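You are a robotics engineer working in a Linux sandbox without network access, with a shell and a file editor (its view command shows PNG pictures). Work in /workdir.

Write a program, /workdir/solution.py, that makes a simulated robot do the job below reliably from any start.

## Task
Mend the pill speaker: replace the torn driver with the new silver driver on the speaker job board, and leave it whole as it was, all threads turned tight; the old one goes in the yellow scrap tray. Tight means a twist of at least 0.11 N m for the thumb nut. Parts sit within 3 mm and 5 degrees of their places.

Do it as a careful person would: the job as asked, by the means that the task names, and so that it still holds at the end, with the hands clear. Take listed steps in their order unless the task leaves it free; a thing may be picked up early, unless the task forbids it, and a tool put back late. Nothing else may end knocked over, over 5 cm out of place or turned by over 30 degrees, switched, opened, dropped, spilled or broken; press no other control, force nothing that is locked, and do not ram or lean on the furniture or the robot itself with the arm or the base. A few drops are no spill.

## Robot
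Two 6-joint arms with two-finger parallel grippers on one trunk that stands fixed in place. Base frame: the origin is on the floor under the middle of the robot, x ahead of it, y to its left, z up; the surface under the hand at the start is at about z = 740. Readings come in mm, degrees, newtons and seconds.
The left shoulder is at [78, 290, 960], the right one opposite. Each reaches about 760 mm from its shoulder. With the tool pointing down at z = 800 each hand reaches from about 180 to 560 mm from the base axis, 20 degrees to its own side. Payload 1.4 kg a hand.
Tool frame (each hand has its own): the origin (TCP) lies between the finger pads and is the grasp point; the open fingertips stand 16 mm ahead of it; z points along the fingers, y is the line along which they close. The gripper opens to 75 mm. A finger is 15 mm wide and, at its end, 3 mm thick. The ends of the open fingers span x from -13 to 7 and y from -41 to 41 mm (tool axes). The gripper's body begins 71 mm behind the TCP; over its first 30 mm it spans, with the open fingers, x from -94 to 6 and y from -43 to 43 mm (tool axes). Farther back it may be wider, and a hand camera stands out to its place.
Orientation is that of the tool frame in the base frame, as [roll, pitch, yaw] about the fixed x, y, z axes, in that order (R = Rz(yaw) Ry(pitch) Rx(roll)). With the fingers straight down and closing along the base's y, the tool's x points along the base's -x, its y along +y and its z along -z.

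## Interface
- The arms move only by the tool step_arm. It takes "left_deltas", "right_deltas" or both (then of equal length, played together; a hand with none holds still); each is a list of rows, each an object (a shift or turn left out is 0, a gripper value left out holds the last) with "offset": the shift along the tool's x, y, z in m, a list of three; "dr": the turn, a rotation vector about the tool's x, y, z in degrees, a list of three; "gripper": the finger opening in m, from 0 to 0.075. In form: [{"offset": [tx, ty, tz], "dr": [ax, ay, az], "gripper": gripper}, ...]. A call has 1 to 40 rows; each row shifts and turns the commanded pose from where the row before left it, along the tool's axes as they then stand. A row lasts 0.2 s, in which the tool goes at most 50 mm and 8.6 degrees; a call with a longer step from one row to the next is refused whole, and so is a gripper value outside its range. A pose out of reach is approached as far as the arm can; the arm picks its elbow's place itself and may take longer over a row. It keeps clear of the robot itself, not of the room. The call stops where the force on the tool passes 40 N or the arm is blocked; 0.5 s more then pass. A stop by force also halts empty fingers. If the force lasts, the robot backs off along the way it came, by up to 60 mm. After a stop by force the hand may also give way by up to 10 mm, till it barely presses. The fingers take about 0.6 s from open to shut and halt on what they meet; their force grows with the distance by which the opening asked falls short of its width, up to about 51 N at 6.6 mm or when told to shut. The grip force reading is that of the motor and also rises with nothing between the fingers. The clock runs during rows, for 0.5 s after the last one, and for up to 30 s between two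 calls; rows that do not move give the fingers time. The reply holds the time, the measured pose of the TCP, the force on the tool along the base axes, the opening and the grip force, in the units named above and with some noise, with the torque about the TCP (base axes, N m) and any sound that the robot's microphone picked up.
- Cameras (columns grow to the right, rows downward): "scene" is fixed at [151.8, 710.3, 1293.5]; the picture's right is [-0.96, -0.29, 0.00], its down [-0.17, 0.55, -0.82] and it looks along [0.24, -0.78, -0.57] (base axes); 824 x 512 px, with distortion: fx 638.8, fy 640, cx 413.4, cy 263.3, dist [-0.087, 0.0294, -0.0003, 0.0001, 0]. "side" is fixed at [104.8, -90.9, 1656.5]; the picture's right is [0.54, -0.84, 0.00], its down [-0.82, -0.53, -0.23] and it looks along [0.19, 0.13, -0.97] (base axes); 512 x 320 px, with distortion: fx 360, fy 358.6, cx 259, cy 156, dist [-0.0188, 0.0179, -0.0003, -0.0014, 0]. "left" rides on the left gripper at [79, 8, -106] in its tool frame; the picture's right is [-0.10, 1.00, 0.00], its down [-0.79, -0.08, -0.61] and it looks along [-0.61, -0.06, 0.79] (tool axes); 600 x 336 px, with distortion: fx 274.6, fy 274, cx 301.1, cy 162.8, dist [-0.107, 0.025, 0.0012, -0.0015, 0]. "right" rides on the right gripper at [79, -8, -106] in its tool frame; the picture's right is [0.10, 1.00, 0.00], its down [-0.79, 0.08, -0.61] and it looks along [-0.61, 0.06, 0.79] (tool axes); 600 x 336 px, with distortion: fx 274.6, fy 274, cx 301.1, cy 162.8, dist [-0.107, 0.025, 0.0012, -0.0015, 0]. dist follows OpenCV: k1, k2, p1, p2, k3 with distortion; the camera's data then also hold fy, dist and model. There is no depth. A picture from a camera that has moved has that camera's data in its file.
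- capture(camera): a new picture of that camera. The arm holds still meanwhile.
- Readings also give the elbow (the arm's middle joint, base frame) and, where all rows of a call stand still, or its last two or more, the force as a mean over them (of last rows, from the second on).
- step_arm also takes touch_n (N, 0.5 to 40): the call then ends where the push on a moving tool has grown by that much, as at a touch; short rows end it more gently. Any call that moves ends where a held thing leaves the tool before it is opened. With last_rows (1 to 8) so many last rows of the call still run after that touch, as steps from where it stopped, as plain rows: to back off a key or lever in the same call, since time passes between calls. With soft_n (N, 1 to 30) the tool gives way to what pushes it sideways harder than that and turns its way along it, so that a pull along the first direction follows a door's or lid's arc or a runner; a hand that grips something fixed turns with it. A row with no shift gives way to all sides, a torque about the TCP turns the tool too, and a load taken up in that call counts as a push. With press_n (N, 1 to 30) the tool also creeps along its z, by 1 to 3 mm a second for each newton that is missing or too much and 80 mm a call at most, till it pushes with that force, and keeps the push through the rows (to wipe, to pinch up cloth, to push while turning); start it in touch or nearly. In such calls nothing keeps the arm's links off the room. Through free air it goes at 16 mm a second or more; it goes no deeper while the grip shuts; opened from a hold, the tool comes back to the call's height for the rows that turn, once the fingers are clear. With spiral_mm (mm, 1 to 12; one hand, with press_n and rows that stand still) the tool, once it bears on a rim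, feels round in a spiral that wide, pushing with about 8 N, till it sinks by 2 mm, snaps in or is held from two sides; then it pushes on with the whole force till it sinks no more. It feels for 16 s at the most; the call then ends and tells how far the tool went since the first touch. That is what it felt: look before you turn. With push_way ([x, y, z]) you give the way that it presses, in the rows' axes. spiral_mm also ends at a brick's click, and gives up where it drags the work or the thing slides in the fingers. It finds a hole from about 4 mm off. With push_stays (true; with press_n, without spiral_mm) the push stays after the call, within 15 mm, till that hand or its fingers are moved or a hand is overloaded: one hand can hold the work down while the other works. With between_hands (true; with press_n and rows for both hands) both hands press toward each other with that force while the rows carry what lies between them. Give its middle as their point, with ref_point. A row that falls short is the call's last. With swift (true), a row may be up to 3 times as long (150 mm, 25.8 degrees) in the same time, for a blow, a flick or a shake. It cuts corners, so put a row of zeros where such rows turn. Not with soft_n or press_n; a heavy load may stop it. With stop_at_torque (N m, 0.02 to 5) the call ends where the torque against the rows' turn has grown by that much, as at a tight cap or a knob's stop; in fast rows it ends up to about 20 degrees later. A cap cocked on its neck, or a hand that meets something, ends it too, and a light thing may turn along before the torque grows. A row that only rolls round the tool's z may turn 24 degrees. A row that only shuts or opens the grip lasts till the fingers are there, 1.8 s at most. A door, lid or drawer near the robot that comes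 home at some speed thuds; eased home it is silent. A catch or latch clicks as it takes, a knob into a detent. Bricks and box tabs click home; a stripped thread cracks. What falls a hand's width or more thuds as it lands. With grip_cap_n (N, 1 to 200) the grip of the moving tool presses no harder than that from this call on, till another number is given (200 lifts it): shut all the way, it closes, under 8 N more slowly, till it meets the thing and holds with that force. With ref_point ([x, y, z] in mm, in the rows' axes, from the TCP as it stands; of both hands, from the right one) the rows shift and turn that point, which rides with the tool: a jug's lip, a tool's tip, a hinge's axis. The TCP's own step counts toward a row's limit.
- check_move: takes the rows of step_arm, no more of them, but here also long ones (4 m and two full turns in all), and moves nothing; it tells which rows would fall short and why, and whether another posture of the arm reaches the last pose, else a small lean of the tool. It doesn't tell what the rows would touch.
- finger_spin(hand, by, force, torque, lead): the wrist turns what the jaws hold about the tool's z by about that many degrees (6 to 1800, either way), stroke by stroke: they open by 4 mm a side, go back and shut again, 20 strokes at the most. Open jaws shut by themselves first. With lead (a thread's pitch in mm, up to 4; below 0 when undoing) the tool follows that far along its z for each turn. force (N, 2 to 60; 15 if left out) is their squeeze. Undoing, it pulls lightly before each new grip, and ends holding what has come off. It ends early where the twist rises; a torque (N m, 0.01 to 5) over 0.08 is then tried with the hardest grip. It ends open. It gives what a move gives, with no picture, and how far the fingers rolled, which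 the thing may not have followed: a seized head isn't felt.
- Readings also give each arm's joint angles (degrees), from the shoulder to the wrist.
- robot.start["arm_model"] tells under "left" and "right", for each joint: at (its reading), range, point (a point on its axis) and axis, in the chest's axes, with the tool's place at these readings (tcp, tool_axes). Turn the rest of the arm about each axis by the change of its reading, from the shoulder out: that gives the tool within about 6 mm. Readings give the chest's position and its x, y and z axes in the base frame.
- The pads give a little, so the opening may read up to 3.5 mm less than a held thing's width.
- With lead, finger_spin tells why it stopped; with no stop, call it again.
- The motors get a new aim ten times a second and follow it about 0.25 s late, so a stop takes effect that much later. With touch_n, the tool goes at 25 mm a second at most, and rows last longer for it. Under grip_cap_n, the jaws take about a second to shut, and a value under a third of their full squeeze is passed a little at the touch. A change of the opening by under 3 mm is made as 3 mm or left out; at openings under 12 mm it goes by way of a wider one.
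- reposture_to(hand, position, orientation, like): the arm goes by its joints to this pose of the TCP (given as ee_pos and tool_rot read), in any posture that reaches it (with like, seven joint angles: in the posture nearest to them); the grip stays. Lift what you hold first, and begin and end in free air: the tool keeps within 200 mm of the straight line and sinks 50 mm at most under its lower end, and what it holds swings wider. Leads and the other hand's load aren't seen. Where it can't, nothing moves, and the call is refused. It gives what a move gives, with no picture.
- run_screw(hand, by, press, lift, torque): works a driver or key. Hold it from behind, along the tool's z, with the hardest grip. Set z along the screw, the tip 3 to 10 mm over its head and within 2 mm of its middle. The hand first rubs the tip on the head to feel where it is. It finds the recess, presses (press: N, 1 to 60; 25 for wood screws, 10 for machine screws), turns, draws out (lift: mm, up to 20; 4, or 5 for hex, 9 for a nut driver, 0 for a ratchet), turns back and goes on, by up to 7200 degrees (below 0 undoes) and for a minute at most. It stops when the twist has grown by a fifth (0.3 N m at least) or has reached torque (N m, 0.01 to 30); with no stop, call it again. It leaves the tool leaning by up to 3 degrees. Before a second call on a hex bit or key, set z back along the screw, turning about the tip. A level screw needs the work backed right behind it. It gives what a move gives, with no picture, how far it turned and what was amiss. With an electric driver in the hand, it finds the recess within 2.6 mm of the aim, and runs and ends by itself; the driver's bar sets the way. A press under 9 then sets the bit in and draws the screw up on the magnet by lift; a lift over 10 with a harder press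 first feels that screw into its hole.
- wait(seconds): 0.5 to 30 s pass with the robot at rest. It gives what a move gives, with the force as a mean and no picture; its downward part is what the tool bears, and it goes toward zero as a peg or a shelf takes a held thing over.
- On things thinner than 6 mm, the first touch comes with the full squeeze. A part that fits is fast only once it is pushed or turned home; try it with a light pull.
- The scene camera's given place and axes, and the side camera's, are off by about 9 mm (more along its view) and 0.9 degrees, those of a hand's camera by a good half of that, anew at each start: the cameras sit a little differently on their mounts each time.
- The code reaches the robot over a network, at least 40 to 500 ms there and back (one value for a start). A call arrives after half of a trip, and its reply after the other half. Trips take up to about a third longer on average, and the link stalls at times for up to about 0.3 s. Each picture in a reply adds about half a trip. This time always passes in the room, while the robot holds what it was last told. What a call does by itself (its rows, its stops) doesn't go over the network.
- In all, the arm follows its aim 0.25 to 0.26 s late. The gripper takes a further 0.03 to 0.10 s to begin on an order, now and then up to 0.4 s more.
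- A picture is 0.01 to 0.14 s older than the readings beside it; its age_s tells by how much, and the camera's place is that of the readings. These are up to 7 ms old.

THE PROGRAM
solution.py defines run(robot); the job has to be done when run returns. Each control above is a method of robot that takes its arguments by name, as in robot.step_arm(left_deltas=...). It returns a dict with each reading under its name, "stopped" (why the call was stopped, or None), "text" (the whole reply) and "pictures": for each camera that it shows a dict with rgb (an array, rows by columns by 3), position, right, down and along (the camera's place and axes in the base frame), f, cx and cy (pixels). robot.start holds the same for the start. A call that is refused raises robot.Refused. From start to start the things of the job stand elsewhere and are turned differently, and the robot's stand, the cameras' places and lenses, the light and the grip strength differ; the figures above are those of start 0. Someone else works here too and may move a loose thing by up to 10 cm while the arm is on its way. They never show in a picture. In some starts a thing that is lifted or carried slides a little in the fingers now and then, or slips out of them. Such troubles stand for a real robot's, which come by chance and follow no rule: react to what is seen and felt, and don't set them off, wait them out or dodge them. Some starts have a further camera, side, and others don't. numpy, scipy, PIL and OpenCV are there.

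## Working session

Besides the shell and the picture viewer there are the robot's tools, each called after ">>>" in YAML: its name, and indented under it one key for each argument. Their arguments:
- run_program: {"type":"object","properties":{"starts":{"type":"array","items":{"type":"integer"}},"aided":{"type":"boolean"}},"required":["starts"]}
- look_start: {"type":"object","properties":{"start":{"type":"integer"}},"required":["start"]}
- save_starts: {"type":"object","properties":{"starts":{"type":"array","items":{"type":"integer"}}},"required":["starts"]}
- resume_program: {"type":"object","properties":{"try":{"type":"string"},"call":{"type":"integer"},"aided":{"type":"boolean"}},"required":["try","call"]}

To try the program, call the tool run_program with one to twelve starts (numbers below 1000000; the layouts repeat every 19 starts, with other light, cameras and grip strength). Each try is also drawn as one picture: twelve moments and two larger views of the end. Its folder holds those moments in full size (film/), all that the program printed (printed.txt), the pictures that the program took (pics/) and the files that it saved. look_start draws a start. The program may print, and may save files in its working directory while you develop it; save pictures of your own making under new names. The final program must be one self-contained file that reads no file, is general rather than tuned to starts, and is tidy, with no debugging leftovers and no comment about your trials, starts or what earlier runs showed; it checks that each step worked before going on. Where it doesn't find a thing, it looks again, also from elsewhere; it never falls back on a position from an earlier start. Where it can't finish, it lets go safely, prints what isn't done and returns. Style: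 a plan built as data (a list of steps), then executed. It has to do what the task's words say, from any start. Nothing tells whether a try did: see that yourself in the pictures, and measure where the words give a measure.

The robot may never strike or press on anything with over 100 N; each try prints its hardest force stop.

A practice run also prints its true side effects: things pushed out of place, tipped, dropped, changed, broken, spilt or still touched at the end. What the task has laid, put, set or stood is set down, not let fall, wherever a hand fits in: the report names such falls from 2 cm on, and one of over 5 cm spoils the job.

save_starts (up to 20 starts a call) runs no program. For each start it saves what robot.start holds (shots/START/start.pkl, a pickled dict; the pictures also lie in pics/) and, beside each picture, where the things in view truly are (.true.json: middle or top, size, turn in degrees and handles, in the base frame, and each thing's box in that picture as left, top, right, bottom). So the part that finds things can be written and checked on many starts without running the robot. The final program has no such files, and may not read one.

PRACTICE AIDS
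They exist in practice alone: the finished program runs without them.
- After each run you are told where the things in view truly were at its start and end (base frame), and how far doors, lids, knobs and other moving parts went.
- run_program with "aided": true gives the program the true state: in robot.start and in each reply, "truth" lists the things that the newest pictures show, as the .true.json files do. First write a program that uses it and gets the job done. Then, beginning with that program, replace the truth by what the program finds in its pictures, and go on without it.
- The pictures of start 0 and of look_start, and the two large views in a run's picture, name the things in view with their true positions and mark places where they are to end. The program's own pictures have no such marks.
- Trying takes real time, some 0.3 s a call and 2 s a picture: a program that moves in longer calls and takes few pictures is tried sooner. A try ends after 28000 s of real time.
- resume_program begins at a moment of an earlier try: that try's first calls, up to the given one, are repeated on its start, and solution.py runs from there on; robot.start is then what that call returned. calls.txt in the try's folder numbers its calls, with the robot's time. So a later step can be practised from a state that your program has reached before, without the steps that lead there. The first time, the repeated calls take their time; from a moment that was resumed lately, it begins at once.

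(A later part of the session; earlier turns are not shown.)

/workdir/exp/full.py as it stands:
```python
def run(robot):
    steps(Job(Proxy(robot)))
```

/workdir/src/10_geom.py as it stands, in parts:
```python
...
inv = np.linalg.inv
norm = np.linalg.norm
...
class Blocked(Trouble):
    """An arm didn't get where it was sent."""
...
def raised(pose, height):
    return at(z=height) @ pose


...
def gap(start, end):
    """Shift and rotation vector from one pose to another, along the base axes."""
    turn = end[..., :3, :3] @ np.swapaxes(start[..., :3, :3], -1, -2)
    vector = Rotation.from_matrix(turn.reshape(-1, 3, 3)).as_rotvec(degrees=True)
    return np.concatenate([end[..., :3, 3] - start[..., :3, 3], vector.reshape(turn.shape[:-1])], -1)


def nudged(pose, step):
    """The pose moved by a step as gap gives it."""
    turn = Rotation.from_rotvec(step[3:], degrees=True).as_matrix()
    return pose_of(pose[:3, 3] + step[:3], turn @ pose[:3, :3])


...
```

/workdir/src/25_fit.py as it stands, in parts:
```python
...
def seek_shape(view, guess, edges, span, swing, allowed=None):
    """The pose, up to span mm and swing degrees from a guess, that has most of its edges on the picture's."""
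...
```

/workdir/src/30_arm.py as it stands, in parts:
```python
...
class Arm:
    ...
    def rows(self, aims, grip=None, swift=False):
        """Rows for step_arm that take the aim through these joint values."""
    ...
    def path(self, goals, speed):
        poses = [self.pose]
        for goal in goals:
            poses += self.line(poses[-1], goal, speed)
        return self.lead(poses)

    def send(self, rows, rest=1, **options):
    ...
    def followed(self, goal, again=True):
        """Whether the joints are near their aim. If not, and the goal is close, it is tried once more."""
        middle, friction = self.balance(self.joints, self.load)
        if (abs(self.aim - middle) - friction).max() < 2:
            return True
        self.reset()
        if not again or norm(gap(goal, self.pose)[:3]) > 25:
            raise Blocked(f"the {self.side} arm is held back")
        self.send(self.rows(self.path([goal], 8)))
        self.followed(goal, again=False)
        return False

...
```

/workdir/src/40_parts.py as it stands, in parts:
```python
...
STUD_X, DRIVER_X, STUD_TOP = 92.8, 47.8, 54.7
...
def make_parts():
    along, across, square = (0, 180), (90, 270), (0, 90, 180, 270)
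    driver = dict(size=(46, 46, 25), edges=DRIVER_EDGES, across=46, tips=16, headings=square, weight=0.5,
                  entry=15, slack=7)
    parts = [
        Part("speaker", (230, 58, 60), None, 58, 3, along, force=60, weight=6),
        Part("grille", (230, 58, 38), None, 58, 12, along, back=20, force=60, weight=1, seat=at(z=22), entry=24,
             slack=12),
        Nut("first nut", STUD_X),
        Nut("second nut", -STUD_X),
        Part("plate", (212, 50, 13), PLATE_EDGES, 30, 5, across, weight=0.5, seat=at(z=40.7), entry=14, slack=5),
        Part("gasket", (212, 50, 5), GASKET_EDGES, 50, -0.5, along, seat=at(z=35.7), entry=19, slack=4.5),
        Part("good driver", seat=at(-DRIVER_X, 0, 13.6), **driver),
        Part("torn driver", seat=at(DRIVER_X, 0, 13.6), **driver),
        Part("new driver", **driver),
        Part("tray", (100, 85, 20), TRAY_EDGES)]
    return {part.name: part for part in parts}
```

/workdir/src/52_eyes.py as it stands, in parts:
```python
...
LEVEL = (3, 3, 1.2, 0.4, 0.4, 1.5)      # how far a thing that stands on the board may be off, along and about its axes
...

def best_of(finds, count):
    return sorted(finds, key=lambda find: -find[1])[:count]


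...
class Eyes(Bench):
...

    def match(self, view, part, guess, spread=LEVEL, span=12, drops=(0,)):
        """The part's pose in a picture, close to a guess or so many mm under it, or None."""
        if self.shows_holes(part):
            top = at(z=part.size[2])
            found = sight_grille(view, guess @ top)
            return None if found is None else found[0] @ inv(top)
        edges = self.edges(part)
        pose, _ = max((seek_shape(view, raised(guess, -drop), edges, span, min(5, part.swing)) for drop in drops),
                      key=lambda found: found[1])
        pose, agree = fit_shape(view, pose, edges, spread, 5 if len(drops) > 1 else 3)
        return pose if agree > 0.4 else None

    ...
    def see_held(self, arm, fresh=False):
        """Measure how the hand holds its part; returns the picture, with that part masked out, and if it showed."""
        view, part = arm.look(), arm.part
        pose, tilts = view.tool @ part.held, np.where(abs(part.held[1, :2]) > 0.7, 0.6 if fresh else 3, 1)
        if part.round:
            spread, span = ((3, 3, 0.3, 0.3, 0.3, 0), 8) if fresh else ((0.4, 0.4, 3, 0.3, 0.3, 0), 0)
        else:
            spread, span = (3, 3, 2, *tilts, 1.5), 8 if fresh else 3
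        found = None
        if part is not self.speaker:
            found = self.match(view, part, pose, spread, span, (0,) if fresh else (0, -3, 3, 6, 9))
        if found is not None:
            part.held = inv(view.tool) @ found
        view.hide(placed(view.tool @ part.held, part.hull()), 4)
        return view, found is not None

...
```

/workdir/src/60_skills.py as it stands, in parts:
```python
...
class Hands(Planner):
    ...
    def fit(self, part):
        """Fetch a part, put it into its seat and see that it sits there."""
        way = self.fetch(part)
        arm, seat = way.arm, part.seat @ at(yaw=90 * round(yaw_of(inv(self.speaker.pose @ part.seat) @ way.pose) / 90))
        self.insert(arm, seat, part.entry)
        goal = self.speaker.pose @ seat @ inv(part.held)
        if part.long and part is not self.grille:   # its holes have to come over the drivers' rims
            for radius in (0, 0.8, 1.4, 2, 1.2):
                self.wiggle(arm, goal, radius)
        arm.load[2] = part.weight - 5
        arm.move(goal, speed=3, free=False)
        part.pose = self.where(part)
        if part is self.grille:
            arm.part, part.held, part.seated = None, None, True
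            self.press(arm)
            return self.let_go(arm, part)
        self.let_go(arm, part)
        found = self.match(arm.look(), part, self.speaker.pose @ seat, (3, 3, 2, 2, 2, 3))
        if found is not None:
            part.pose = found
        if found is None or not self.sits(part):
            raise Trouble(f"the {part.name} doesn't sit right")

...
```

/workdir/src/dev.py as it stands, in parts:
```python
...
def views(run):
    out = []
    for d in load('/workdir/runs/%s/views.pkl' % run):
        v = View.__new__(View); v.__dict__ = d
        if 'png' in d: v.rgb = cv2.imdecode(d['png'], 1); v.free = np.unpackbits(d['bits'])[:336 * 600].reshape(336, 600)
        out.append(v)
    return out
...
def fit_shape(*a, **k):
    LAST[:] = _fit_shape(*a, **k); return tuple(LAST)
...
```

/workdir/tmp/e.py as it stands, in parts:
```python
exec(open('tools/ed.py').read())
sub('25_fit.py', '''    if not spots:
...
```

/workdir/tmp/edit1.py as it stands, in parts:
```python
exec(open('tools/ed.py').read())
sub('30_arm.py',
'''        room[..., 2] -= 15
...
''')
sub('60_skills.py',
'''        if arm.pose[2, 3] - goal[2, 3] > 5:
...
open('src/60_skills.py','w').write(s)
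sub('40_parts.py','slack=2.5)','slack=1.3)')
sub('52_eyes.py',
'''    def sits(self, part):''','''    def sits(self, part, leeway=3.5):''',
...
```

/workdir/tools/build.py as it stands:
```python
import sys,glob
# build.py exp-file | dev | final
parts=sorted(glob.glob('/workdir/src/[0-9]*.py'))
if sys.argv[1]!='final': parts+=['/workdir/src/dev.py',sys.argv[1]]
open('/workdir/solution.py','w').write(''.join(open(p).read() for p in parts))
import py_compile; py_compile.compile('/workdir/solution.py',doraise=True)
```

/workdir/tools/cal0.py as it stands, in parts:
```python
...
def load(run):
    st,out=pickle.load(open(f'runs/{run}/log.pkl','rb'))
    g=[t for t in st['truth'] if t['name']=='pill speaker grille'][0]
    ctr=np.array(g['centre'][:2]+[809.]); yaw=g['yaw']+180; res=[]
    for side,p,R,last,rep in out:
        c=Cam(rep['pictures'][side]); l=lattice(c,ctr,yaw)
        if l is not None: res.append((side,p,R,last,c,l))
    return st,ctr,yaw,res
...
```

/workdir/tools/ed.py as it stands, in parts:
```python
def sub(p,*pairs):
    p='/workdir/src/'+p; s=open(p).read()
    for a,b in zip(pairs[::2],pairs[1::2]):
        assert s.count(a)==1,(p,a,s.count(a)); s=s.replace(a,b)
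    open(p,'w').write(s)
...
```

```bash
cd /workdir && cat src/25_fit.py tools/ld.py tools/t41.py; cat src/dev.py | head -120
```

```text
# ---------------------------------------------------------------- fitting shapes to pictures

def disc(radius, z, x=0.0, y=0.0):
    angles = np.linspace(0, 2 * np.pi, 32, endpoint=False) + np.pi / 32
    return np.c_[x + radius * np.cos(angles), y + radius * np.sin(angles), np.full(32, float(z))]


def slab(length, width, radius, z):
    """A level rectangle with rounded corners."""
    points = disc(radius, z)
    points[:, :2] += np.sign(points[:, :2]) * [length / 2 - radius, width / 2 - radius]
    return points


class Edge:
    """The outline of a convex solid, and the colour that rises on the way out of it (None: any change).

    With side 1 or -1, only the part that faces the camera or faces away from it shows."""

    def __init__(self, solid, colour=None, side=0):
        self.solid, self.colour, self.side = solid, colour, side


def outline(view, pose, edge):
    """Points about 3 pixels apart on an edge, their pixels and the outward normals."""
    solid = edge.solid
    local = placed(inv(view.pose) @ pose, solid)
    flat = local[:, :2] / np.maximum(local[:, 2:], 5) * view.lens[0, 0]
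    order = cv2.convexHull(flat.astype(np.float32), returnPoints=False)[:, 0]
    order = np.r_[order, order[0]]
    run = np.r_[0, np.cumsum(norm(np.diff(flat[order], axis=0), axis=1))]
    stops = np.linspace(0, run[-1], int(np.clip(run[-1] / 3, 10, 200)), endpoint=False)
    points, ahead = (np.array([np.interp(stops + step, run, column) for column in solid[order].T]).T
                     for step in (0, 0.3))
    pixels = view.pixels(placed(pose, points))
    along = view.pixels(placed(pose, ahead)) - pixels
    normals = along[:, ::-1] * [1, -1] / (norm(along, axis=1)[:, None] + 1e-9)
    facing = ((view.pixels(placed(pose, points - [0, 0, 1])) - pixels) * normals).sum(1)
    keep = facing * edge.side >= 0.3 * abs(edge.side)
    return points[keep], pixels[keep], normals[keep]


def seek_shape(view, guess, edges, span, swing, allowed=None):
    """The pose, up to span mm and swing degrees from a guess, that has most of its edges on the picture's."""
    step = 0.6 if span < 20 else 1.5
    plane = guess @ at(z=max(np.median(edge.solid[:, 2]) for edge in edges))
    spots, ways, colours = [], [], []
    for edge in edges:
        _, pixels, normals = outline(view, guess, edge)
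        keep = view.shows(pixels) | (span >= 20)
        if keep.sum() > 1:
            pixels, normals = pixels[keep][::2], normals[keep][::2]
            spots.append(view.on_plane(pixels, plane) @ [1, 1j])
            along = view.on_plane(pixels + normals[:, ::-1] * [-0.2, 0.2], plane) @ [1, 1j] - spots[-1]
            ways.append(np.angle(along * 1j))
            colours += [edge.colour] * len(pixels)
    if not spots or abs(np.concatenate(spots)).max() > 200:
        return guess, 0.0
    spots, ways = np.concatenate(spots) / step, np.concatenate(ways)
    rim, half = int(abs(spots).max()) + 2, int(span / step)
    flat, shown = view.from_above(plane, (rim + half) * step, (rim + half) * step, step)
    slope = [ndi.gaussian_filter(flat, (1.2, 1.2, 0), order=order) * 1.2 for order in ((1, 0, 0), (0, 1, 0))]
    shown, strengths, best = ndi.binary_erosion(shown, iterations=3), {}, (guess, -1.0)

    def strength(colour, way):
        if (id(colour), way) not in strengths:
            cos, sin = np.cos(way * np.pi / 12), np.sin(way * np.pi / 12)
            across, along = slope[0] * cos + slope[1] * sin, slope[1] * cos - slope[0] * sin
            across, along = (norm(part, axis=2) / 3 ** 0.5 if colour is None else part @ colour
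                             for part in (across, along))
            rise = np.maximum(across - abs(along), 0)
            strengths[id(colour), way] = np.where(shown, rise / (rise + 0.04), 0.12).astype(np.float32)
        return strengths[id(colour), way]

    turns = int(np.radians(swing) * rim / 1.5)
    for turn in np.radians(swing) * np.arange(-turns, turns + 1) / max(turns, 1):
        score = np.zeros((2 * half + 1, 2 * half + 1), np.float32)
        for spot, way, colour in zip(spots * np.exp(1j * turn), np.round((ways + turn) * 12 / np.pi) % 24, colours):
            i, j = rim + round(spot.real), rim + round(spot.imag)
            score += strength(colour, way)[i:i + 2 * half + 1, j:j + 2 * half + 1]
        if allowed is not None:
            score *= allowed
        i, j = np.unravel_index(score.argmax(), score.shape)
        if score[i, j] / len(spots) > best[1]:
            best = guess @ at((i - half) * step, (j - half) * step, 0, np.degrees(turn)), score[i, j] / len(spots)
    return best


def fit_shape(view, start, edges, spread, reach=3):
    """Move a pose till the edges lie on the picture's own; returns it and the share of edges that agree.

    spread tells how far the pose may be off along and about its own axes."""
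    state, pose, agree = np.zeros(6 + len(edges)), start, 0.0

    def moved(values):
        return start @ nudged(np.eye(4), values[:6] * spread)

    for reach in [size for size in (12, 8, 5, 3, 2, 1.5, 1.5) if size <= reach]:
        slopes, misses, total = [], [], 0
        poses = [moved(state[:6] + step) for step in 0.01 * np.eye(6)]
        for k, edge in enumerate(edges):
            points, pixels, normals = outline(view, pose, edge)
            if not len(points):
                continue
            swell = 0.4 * np.eye(len(edges))[k]
            pixels = pixels + normals * (swell @ state[6:])
            offset, height = rises(view, edge.colour, pixels, normals, reach)
            shown = view.shows(pixels)
            good = shown & (height > 0.015) & view.shows(pixels + normals * offset[:, None])
            before = view.pixels(placed(pose, points[good]))
            shifts = [((view.pixels(placed(other, points[good])) - before) * normals[good]).sum(1) / 0.01
                      for other in poses]
            slopes.append(np.c_[np.array(shifts).T, np.tile(swell, (good.sum(), 1))])
            misses.append(offset[good])
            total += shown.sum()
        slope, miss = np.vstack(slopes), np.concatenate(misses)
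        if len(miss) < 10:
            return pose, 0.0
        step = 0 * state
        for scale in np.geomspace(reach, max(0.7, reach / 5), 5):
            weight = min(1, 100 / len(miss)) / max(1, reach / 4) / (1 + ((miss - slope @ step) / scale) ** 2) ** 2
            step = np.linalg.solve(slope.T * weight @ slope + np.eye(len(state)), slope.T @ (weight * miss) - state)
        state = state + step
        pose, agree = moved(state), (abs(miss - slope @ step) < 0.8).sum() / max(total, 25)
    return pose, agree
import glob
for f in sorted(glob.glob('/workdir/src/[0-9]*.py'))+['/workdir/src/dev.py']: exec(compile(open(f).read(),f,'exec'))
np.set_printoptions(precision=2)
def sheet(ims,cols,name='tmp/a.png',scale=1):
    ims=[cv2.resize(np.ascontiguousarray(i),None,fx=scale,fy=scale,interpolation=cv2.INTER_CUBIC if scale>1 else cv2.INTER_AREA) for i in ims]
    while len(ims)%cols: ims.append(ims[0]*0)
    cv2.imwrite(name,np.vstack([np.hstack(ims[i:i+cols]) for i in range(0,len(ims),cols)])[...,::-1])
def lab(v,mask=False):
    im=v.rgb.copy()
    if mask: im[v.free==0]//=2; im[v.free==0,0]+=60
    cv2.putText(im,str(v.call),(3,16),0,.6,(255,255,0),2); return im
import glob,re,sys
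for f in sorted(glob.glob('runs/06[0-9]_start*/log.txt')+glob.glob('runs/05[5-9]_start*/log.txt')):
    L=open(f).read().split('\n')
    for i,l in enumerate(L):
        m=re.match(r'  fit c\d+ t\d+ (gasket|plate)',l)
        if not m: continue
        name=m[1]; hs=[]; sp=None; out=None
        for k in L[i+1:i+40]:
            w=re.search(r'wiggle (\S+) dz (\S+) h (\S+)',k)
            if w: hs.append(w[3])
            w=re.search(r' [lr] speaker  \[(.*?)\]',k)
            if w: sp=w[1].split()[2]
            w=re.search(r' [lr] %s  \[(.*?)\] \S+ d \[(.*?)\] ag (\S+)'%name,k)
            if w and hs: out=w
            if k.startswith('    T:'):
                t=re.search(name+r' \[(.*?)\] \S+ (\d+)',k)
                if out and t: print(f[5:-8],name,'true',t[1].split()[2],t[2],'| spk z',sp,'z',out[1].split()[2],'d',' '.join(out[2].split()),'ag',out[3],'| h',' '.join(hs))
                break


# ---------------------------------------------------------------- development only
import pickle, io, zlib, traceback, sys, time as _time, builtins
np.set_printoptions(precision=1, suppress=True, linewidth=200)
LOGF = None
def log(*a):
    global LOGF
    if LOGF is None: LOGF = open('log.txt', 'w')
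    builtins.print(*a, file=LOGF, flush=True)
class Proxy:
    def __init__(s, robot, calls=0):
        s.r, s.start, s.Refused, s.calls, s.log, s.truth, s.time, s.last = robot, robot.start, robot.Refused, calls, [], {}, 0, robot.start
        s.keep(robot.start)
    def keep(s, rep):
        s.time = rep.get('time', s.time)
        if 'left_ee_pos' in rep: s.last = rep
        if rep.get('truth') is not None: s.truth = rep['truth']
    def __getattr__(s, name):
        if name.startswith('__') or name == 'r': raise AttributeError(name)
        f = getattr(s.r, name)
        def call(**kw):
            s.calls += 1
            rep = f(**kw); s.keep(rep)
            if name not in ('capture', 'check_move') and (rep.get('stopped') or extra(rep)): log('   !', s.calls, name, rep.get('stopped'), extra(rep))
            return rep
        return call
def extra(rep): return [l for l in rep['text'].split('\n') if l and not l.startswith(('right_', 'chest', 'left_', 'time', 'stops so')) and 'joints allow' not in l]
VIEWS, MOVES, FITS = [], [], []
_look = Arm.look
def look(self):
    v = _look(self); v.call = self.robot.calls; v.truth = self.robot.truth; v.width = self.width
    d = {k: x for k, x in v.__dict__.items() if k not in ('log', 'rgb', 'free')}
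    d['png'] = cv2.imencode('.png', v.rgb)[1]; d['bits'] = np.packbits(v.free)
    VIEWS.append(d); return v
Arm.look = look
def tru(robot, name, near=None):
    c = [t for t in robot.truth if name in t['name']]
    if near is not None: c.sort(key=lambda t: norm(np.array(t['centre'][:2]) - near[:2]))
    return c[0] if c else None
def short(t): return '%s %s %s %s' % (t['name'].split()[-1] if 'driver' != t['name'].split()[-1] else t['name'][:4], [round(x, 1) for x in t['centre']], round(t['yaw'], 1), t.get('tilt'))
def tr(robot, *only):
    log('    T:', '; '.join(short(t) for t in robot.truth if any(o in t['name'] for o in only)))
def dump(o, name):
    class Q(pickle.Pickler):
        def persistent_id(s, x):
            if isinstance(x, Proxy): return 'robot'
            if isinstance(x, type) and globals().get(x.__name__) is x and x.__name__ not in ('Rotation', 'cKDTree'): return 'class ' + x.__name__
    with open(name, 'wb') as f: Q(f).dump(o)
def load(name, robot=None):
    class U(pickle.Unpickler):
        def persistent_load(s, i): return robot if i == 'robot' else globals()[i[6:]]
    return U(open(name, 'rb')).load()
def views(run):
    out = []
    for d in load('/workdir/runs/%s/views.pkl' % run):
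        v = View.__new__(View); v.__dict__ = d
        if 'png' in d: v.rgb = cv2.imdecode(d['png'], 1); v.free = np.unpackbits(d['bits'])[:336 * 600].reshape(336, 600)
        out.append(v)
    return out
View.__getattr__ = lambda s, n: s.__dict__.setdefault('log', np.log(s.rgb.astype(np.float32) + 30)) if n == 'log' else object.__getattribute__(s, n)
def drawn(v, pose, solids, im=None, k=3, colour=(255, 0, 255)):
    if im is None: im = cv2.resize(v.rgb, None, fx=k, fy=k, interpolation=cv2.INTER_CUBIC)
    for s in solids:
        px = outline(v, pose, s)[1]
        for p, ok in zip(px, v.shows(px)):
            if ok: cv2.circle(im, tuple(np.round((p + .5) * k - .5).astype(int).tolist()), 1 if k > 1.9 else 0, colour, -1)
    return im
def crop(im, v, point, half=60, k=3):
    c = (v.pixels(point) * k).astype(int); h = half * k
    return np.pad(im, ((2 * h, 2 * h), (2 * h, 2 * h), (0, 0)))[max(c[1] + h, 0):max(c[1] + h, 0) + 2 * h, max(c[0] + h, 0):max(c[0] + h, 0) + 2 * h]
_send = Arm.send
def send(self, rows, rest=1, **o):
    q0 = self.joints
    try: return _send(self, rows, rest, **o)
    finally:
        r = self.robot.last
        MOVES.append(dict(arm=self.side, call=self.robot.calls, t=self.robot.time, q0=q0, q=self.joints, aim=self.aim, way=getattr(self, 'way', None), n=len(rows), rest=rest, o=o, F=r[self.side + '_contact_force'], M=r[self.side + '_moment'], w=self.width, f=r[self.side + '_finger_force'], stop=r.get('stopped'), pose=self.pose, friction=self.friction, droop=self.droop,
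                          who='/'.join(f.name for f in traceback.extract_stack()[-6:-1] if f.name not in ('attempt', 'run', 'traced', 'move'))))
Arm.send = send
_fit_shape, LAST = fit_shape, [None, 0]
def fit_shape(*a, **k):
    LAST[:] = _fit_shape(*a, **k); return tuple(LAST)
_match = Eyes.match
def match(self, view, part, guess, *a, **k):
    LAST[:] = None, 0
    pose = _match(self, view, part, guess, *a, **k)
    if isinstance(self.robot, Proxy):
        holes = self.shows_holes(part); got = pose if holes else LAST[0]
        FITS.append(dict(call=view.call, name=part.name, guess=guess, pose=got, edges=[Edge(slab(230, 58, 29, part.size[2]))] if holes else self.edges(part), agree=LAST[1], free=np.packbits(view.free), a=a, k=k))
        log('      c%d %s %s%s %s' % (view.call, view.arm[0], part.name, ' (held)' if part.held is not None else '', 'NONE' if pose is None else ''), *([] if got is None else [got[:3, 3], '%.1f' % yaw_of(got), 'd', gap(guess, got), 'ag %.2f' % LAST[1]]))
    return pose
Eyes.match = match
def trace(cls, *names):
    for name in names:
        def wrap(f, name=name):
            def traced(self, *a, **k):
                if not isinstance(self.robot, Proxy): return f(self, *a, **k)
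                t0 = _time.process_time()
                what = [x.name if isinstance(x, Part) else x.side if isinstance(x, Arm) else '%s ease %.0f' % (x.arm.side, x.ease) if isinstance(x, Way) else '%s %.0f' % (x[:3, 3], yaw_of(x)) for x in a if isinstance(x, (Part, Arm, Way)) or isinstance(x, np.ndarray) and x.shape == (4, 4)]
                log('  %s c%d t%.0f' % (name, self.robot.calls, self.robot.time), *what)
                r = f(self, *a, **k)
                if name in ('search', 'reallot'): log('    ->', r, 'cpu %.1f' % (_time.process_time() - t0), *([a[0].pose[:3, 3], '%.0f' % yaw_of(a[0].pose)] if a else []))
                if name == 'choose_place': log('    ->', r[:2, 3], '%.0f' % yaw_of(r), 'worker', self.worker.side, 'holder', self.holder and self.holder.side, 'cpu %.1f' % (_time.process_time() - t0))
                if name in ('put', 'fit', 'screw', 'press_home', 'unscrew'): tr(self.robot, 'nut', 'driver', 'plate', 'housing', 'grille')
                return r
            return traced
        setattr(cls, name, wrap(getattr(cls, name)))
trace(Hands, 'pick', 'put', 'insert', 'fit', 'pull_grille', 'press_home', 'unscrew', 'screw', 'start_nut', 'comes_off', 'choose_place', 'search', 'survey', 'reallot', 'learn_arms')
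trace(Job, 'regroup')
_wiggle = Hands.wiggle
def wiggle(arm, middle, radius):
    z = arm.pose[2, 3]; r = _wiggle(arm, middle, radius); log('      c%d wiggle %.1f dz %.1f h %.1f' % (arm.robot.calls, radius, arm.pose[2, 3] - z, arm.pose[2, 3] - middle[2, 3])); return r
Hands.wiggle = staticmethod(wiggle)
_reset = Arm.reset
def reset(self):
    if not self.unsure: log('      c%d reset %s lag' % (self.robot.calls, self.side), self.aim - self.balance(self.joints, self.load)[0])
    _reset(self)
Arm.reset = reset
_calibrate = Eyes.calibrate
```

```bash
cd /workdir && cat tools/fs.py && python tools/fs.py 072_start20 2 1.5 518 522 533 545 && sed -i 's/runs\/06\[0-9\]_start/runs\/0[6-9][0-9]_start/' tools/t41.py && python tools/t41.py | grep plate | cut -c1-170 | tail -40
```

```text
# fs.py run cols scale calls... : pictures with fit (magenta)
import sys
exec(open('tools/ld.py').read())
vs={v.call:v for v in views(sys.argv[1])}; F=load('runs/%s/fits.pkl'%sys.argv[1]); ims=[]
k=float(sys.argv[3])
for c in map(int,sys.argv[4:]):
    v=vs[c]; im=cv2.resize(lab(v),None,fx=k,fy=k,interpolation=cv2.INTER_CUBIC)
    for f in F:
        if f['call']==c:
            v.free=np.unpackbits(f['free'])[:336*600].reshape(336,600)
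            if f['pose'] is None: drawn(v,f['guess'],f['edges'],im,k,(255,255,0))
            else: drawn(v,f['pose'],f['edges'],im,k)
    ims.append(im)
sheet(ims,int(sys.argv[2]))
055_start1 plate true 796.0 0 | spk z 748.6 z 789.3 d -0.1 -0.5 -0. -0.2 -1. 0. ag 0.65 | h 0.3 -0.9 -0.4 -1.0 -1.0
055_start10 plate true 796.0 0 | spk z 748.7 z 790.4 d 0.5 1.8 1. -0.2 -1.3 -0. ag 0.58 | h -0.4 -0.5 -0.6 -0.8 -0.8
055_start15 plate true 796.0 0 | spk z 748.7 z 789.7 d 0.6 0.4 0.3 -0.4 -0.9 -0.1 ag 0.58 | h -0.3 -0.3 -0.5 -0.5 -0.4
055_start17 plate true 796.0 0 | spk z 748.9 z 789.4 d -0.5 0.1 -0.2 0.5 -1.1 -0.5 ag 0.69 | h 0.1 0.1 -0.1 -0.1 -0.4
055_start18 plate true 796.0 0 | spk z 748.7 z 789.7 d -0.5 -0.2 0.3 -0.3 -1.3 -0.3 ag 0.66 | h 0.3 0.3 0.1 0.3 0.1
067_start19 plate true 796.0 0 | spk z 748.7 z 789.4 d 0.9 1.7 -0. -0.1 -1.2 0.3 ag 0.68 | h 0.2 0.0 0.1 0.2 0.1
067_start20 plate true 798.0 3 | spk z 749.5 z 792.5 d -1.7 3.8 2.3 -1.9 -2.3 -0.9 ag 0.46 | h 11.8 12.0 12.1 4.2 1.8 -0.0 -0.1 -0.5 -0.7
067_start21 plate true 796.0 0 | spk z 751. z 789.9 d 0.5 1.8 -1.8 0.4 -0.7 -0.2 ag 0.59 | h -0.9 -1.3 -1.3 -1.1 -2.5
067_start22 plate true 796.0 0 | spk z 748.5 z 790.4 d -0.4 0. 1.2 -0. -1.1 0.1 ag 0.54 | h -0.0 0.0 -0.1 0.0 0.0
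067_start23 plate true 796.0 0 | spk z 748.5 z 789.2 d 0.8 0.5 0. -0. -1.2 -0.2 ag 0.68 | h -0.0 0.0 -0.1 0.2 -0.3
067_start24 plate true 796.0 0 | spk z 748.9 z 789.5 d 0.4 0.2 -0.1 0.2 -1.3 0.2 ag 0.65 | h -0.3 -0.6 -0.6 -0.3 -0.5
067_start29 plate true 796.0 0 | spk z 748.9 z 790.2 d -0.5 1.3 0.6 -0.4 -1.1 -0. ag 0.76 | h 0.2 -0.4 -0.3 0.5 -0.4
067_start32 plate true 796.0 0 | spk z 750.6 z 792.4 d -3.6 0.9 1. 0.6 -1.3 1. ag 0.49 | h -2.7 -2.6 -2.4 -2.7 -2.6
067_start33 plate true 796.0 0 | spk z 749.3 z 789.1 d -0.2 0.2 -0.9 0.6 -0.9 0. ag 0.58 | h 0.2 -1.0 -1.2 -1.2 -1.1
067_start35 plate true 796.0 0 | spk z 747.8 z 789.6 d -0.8 -0.9 1. 0. -1.5 -0.1 ag 0.62 | h -0.1 -0.2 -0.7 -0.5 -0.5
072_start20 plate true 804.0 4 | spk z 749.6 z 789. d -4.2 0.4 -1.3 -1.3 -0.1 -0.2 ag 0.44 | h 12.7 12.9 13.0 12.4 4.4 4.6 4.6 4.7 4.6
074_start36 plate true 796.0 0 | spk z 750. z 789.6 d -1.7 -0.5 -1.1 -0. -1.1 -0.2 ag 0.60 | h -1.2 -1.1 -1.1 -1.0 -1.1
```

View /workdir/tmp/a.png

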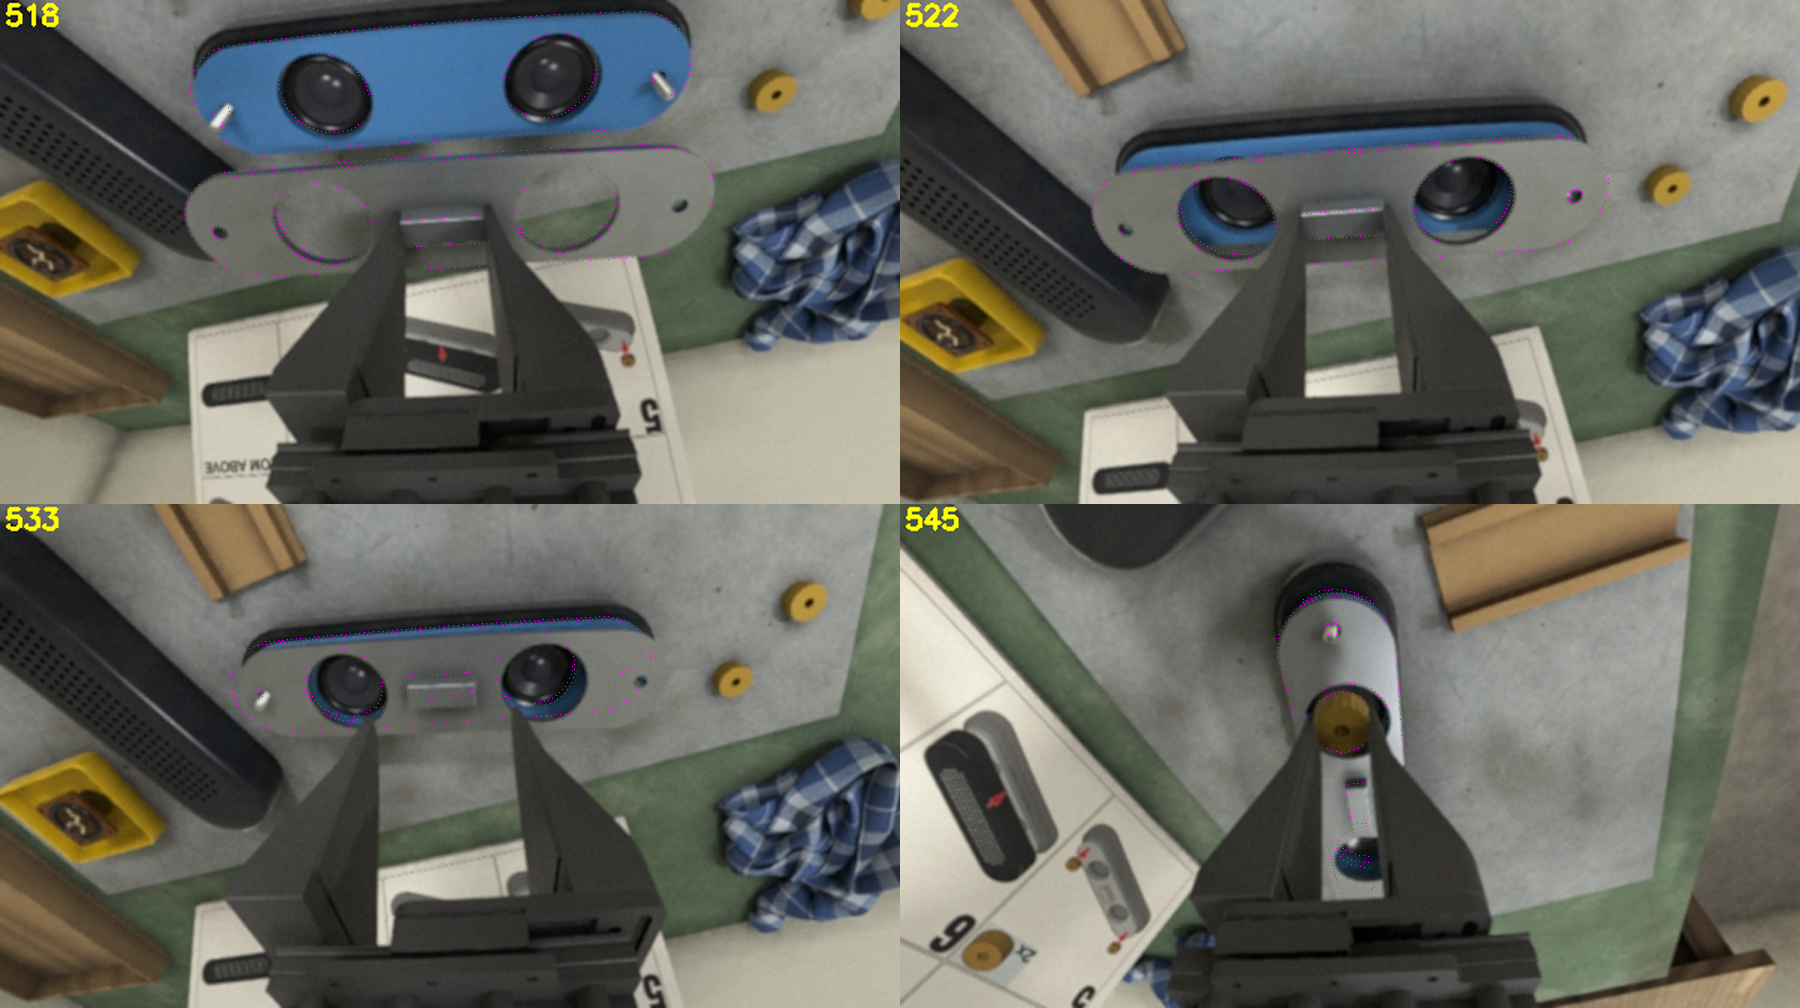

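```bash
cd /workdir && cat tools/ed.py && cat > tmp/e1.py <<'EOF'
exec(open('tools/ed.py').read())
sub('52_eyes.py',
'''    def match(self, view, part, guess, spread=LEVEL, span=12, drops=(0,)):
        """The part's pose in a picture, close to a guess or so many mm under it, or None."""''',
'''    def match(self, view, part, guess, spread=LEVEL, span=12, others=()):
        """The part's pose in a picture, close to a guess or to one of some other poses, or None."""''',
'''        pose, _ = max((seek_shape(view, raised(guess, -drop), edges, span, min(5, part.swing)) for drop in drops),
                      key=lambda found: found[1])
        pose, agree = fit_shape(view, pose, edges, spread, 5 if len(drops) > 1 else 3)''',
'''        (pose, _), = best_of([seek_shape(view, pose, edges, span, min(5, part.swing)) for pose in (guess, *others)], 1)
        pose, agree = fit_shape(view, pose, edges, spread, 5 if len(others) else 3)''',
'''span, (0,) if fresh else (0, -3, 3, 6, 9))''','''span, () if fresh else raised(pose, [3, -3, -6, -9]))''',
'''def best_of(finds, count):''',
'''def perches(seat):
    """The poses of a flat part that lies on top of one stud or of both, instead of in its seat."""
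    height = STUD_TOP - seat[2, 3]
    slant = np.degrees(height / (2 * STUD_X))
    return np.array([nudged(seat, np.array([0, 0, rise, 0, pitch, 0]))
                     for rise, pitch in ((height / 2, slant), (height / 2, -slant), (height, 0))])


def best_of(finds, count):''')
sub('60_skills.py',
'''        if part.long and part is not self.grille:   # its holes have to come over the drivers' rims
''','''        flat = part.long and part is not self.grille
        if flat:    # its holes have to come over the drivers' rims
''',
'''self.speaker.pose @ seat, (3, 3, 2, 2, 2, 3))''','''self.speaker.pose @ seat, (3, 3, 2, 2, 2, 3),
                           others=self.speaker.pose @ perches(seat) if flat else ())''')
sub('40_parts.py','entry=14, slack=5','entry=14, slack=2.5')
sub('30_arm.py',
'''        if not again or norm(gap(goal, self.pose)[:3]) > 25:
            raise Blocked(f"the {self.side} arm is held back")
        self.send(self.rows(self.path([goal], 8)))
        self.followed(goal, again=False)
        return False''',
'''        if norm(gap(goal, self.pose)[:3]) > (25 if again else 8):
            raise Blocked(f"the {self.side} arm is held back")
        if again:
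            self.send(self.rows(self.path([goal], 8)))
            self.followed(goal, again=False)
        return False''')
EOF
python tmp/e1.py; grep -n "def nudged" -A8 src/10_geom.py; grep -n "def raised" -A4 src/10_geom.py; grep -n "drops" src/*.py
cat > tools/t46.py <<'EOF'
# re-run the after-fit check of plate and gasket with perches
exec(open('tools/ld.py').read())
import os
np.set_printoptions(precision=1)
P=make_parts()
for d in sorted(glob.glob('runs/067_*')+glob.glob('runs/07[24]_*')):
    if not os.path.exists(d+'/views.pkl'): print(d,'no views'); continue
    F=[f for f in load(d+'/fits.pkl') if f['name'] in ('plate','gasket') and f['a'] and tuple(f['a'][0])==(3,3,2,2,2,3)]
    if not F: continue
    vs={v.call:v for v in views(d[5:])}
    for f in F:
        v=vs[f['call']]; p=P[f['name']]; g=f['guess']
        G=[g,*(g@inv(p.seat)@perches(p.seat))]
        R=[seek_shape(v,x,p.edges,12,5) for x in G]
        pose,ag=fit_shape(v,best_of(R,1)[0][0],p.edges,(3,3,2,2,2,3),5)
        t=[t for t in v.truth if f['name'] in t['name']]
        print(d[5:],f['call'],f['name'],t and (t[0]['centre'][2],t[0].get('tilt')),np.round([r[1] for r in R],2).tolist(),'z %.1f'%pose[2,3],gap(g,pose),'%.2f'%ag,'| old %.1f %.2f'%(f['pose'][2,3],f['agree']))
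EOF
python tools/t46.py
```

```text
def sub(p,*pairs):
    p='/workdir/src/'+p; s=open(p).read()
    for a,b in zip(pairs[::2],pairs[1::2]):
        assert s.count(a)==1,(p,a,s.count(a)); s=s.replace(a,b)
    open(p,'w').write(s)
def between(p,a,b,new):
    p='/workdir/src/'+p; s=open(p).read(); assert s.count(a)==1,(a,s.count(a)); i=s.index(a); j=s.index(b,i) if b else len(s); open(p,'w').write(s[:i]+new+s[j:])
79:def nudged(pose, step):
80-    """The pose moved by a step as gap gives it."""
81-    turn = Rotation.from_rotvec(step[3:], degrees=True).as_matrix()
82-    return pose_of(pose[:3, 3] + step[:3], turn @ pose[:3, :3])
83-
84-
85-def wrapped(angle, period=360.0):
86-    return (angle + period / 2) % period - period / 2
87-
64:def raised(pose, height):
65-    return at(z=height) @ pose
66-
67-
68-def placed(pose, points):
runs/067_start19 no views
runs/067_start20 no views
runs/067_start21 no views
runs/067_start22 no views
runs/067_start23 no views
runs/067_start24 no views
runs/067_start29 no views
runs/067_start32 no views
runs/067_start33 no views
runs/067_start35 no views
072_start20 414 gasket (789.0, 3) [0.6899999976158142, 0.6600000262260437, 0.5600000023841858, 0.4399999976158142] z 786.7 [-1.6  0.1  3.8 -1.5 -0.9 -0. ] 0.84 | old 786.7 0.84
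072_start20 466 gasket (789.0, 1) [0.699999988079071, 0.6499999761581421, 0.5600000023841858, 0.44999998807907104] z 787.6 [-2.3  2.3  3.9 -0.7 -0.8  0.1] 0.92 | old 787.6 0.91
072_start20 496 gasket (787.0, 0) [0.7300000190734863, 0.6899999976158142, 0.5400000214576721, 0.4000000059604645] z 785.8 [-1.1  0.4  2.5 -2.  -0.7  0.2] 0.90 | old 785.8 0.90
072_start20 533 plate (804.0, 4) [0.46000000834465027, 0.4699999988079071, 0.550000011920929, 0.49000000953674316] z 796.9 [-2.1  2.4  6.7  3.7 -2.2  0.5] 0.60 | old 789.0 0.44
074_start36 411 gasket (787.0, 0) [0.75, 0.6499999761581421, 0.49000000953674316, 0.3400000035762787] z 786.0 [-1.   0.5  1.5 -1.6  0.1  0. ] 0.87 | old 786.0 0.87
074_start36 437 plate (796.0, 0) [0.6000000238418579, 0.5299999713897705, 0.5299999713897705, 0.4399999976158142] z 789.6 [-1.7 -0.5 -1.1 -0.  -1.1 -0.2] 0.61 | old 789.6 0.60
```

```bash
cd /workdir && python tools/build.py exp/full.py && python -c "import ast;ast.parse(open('solution.py').read())"
```

```text
(no output)
```

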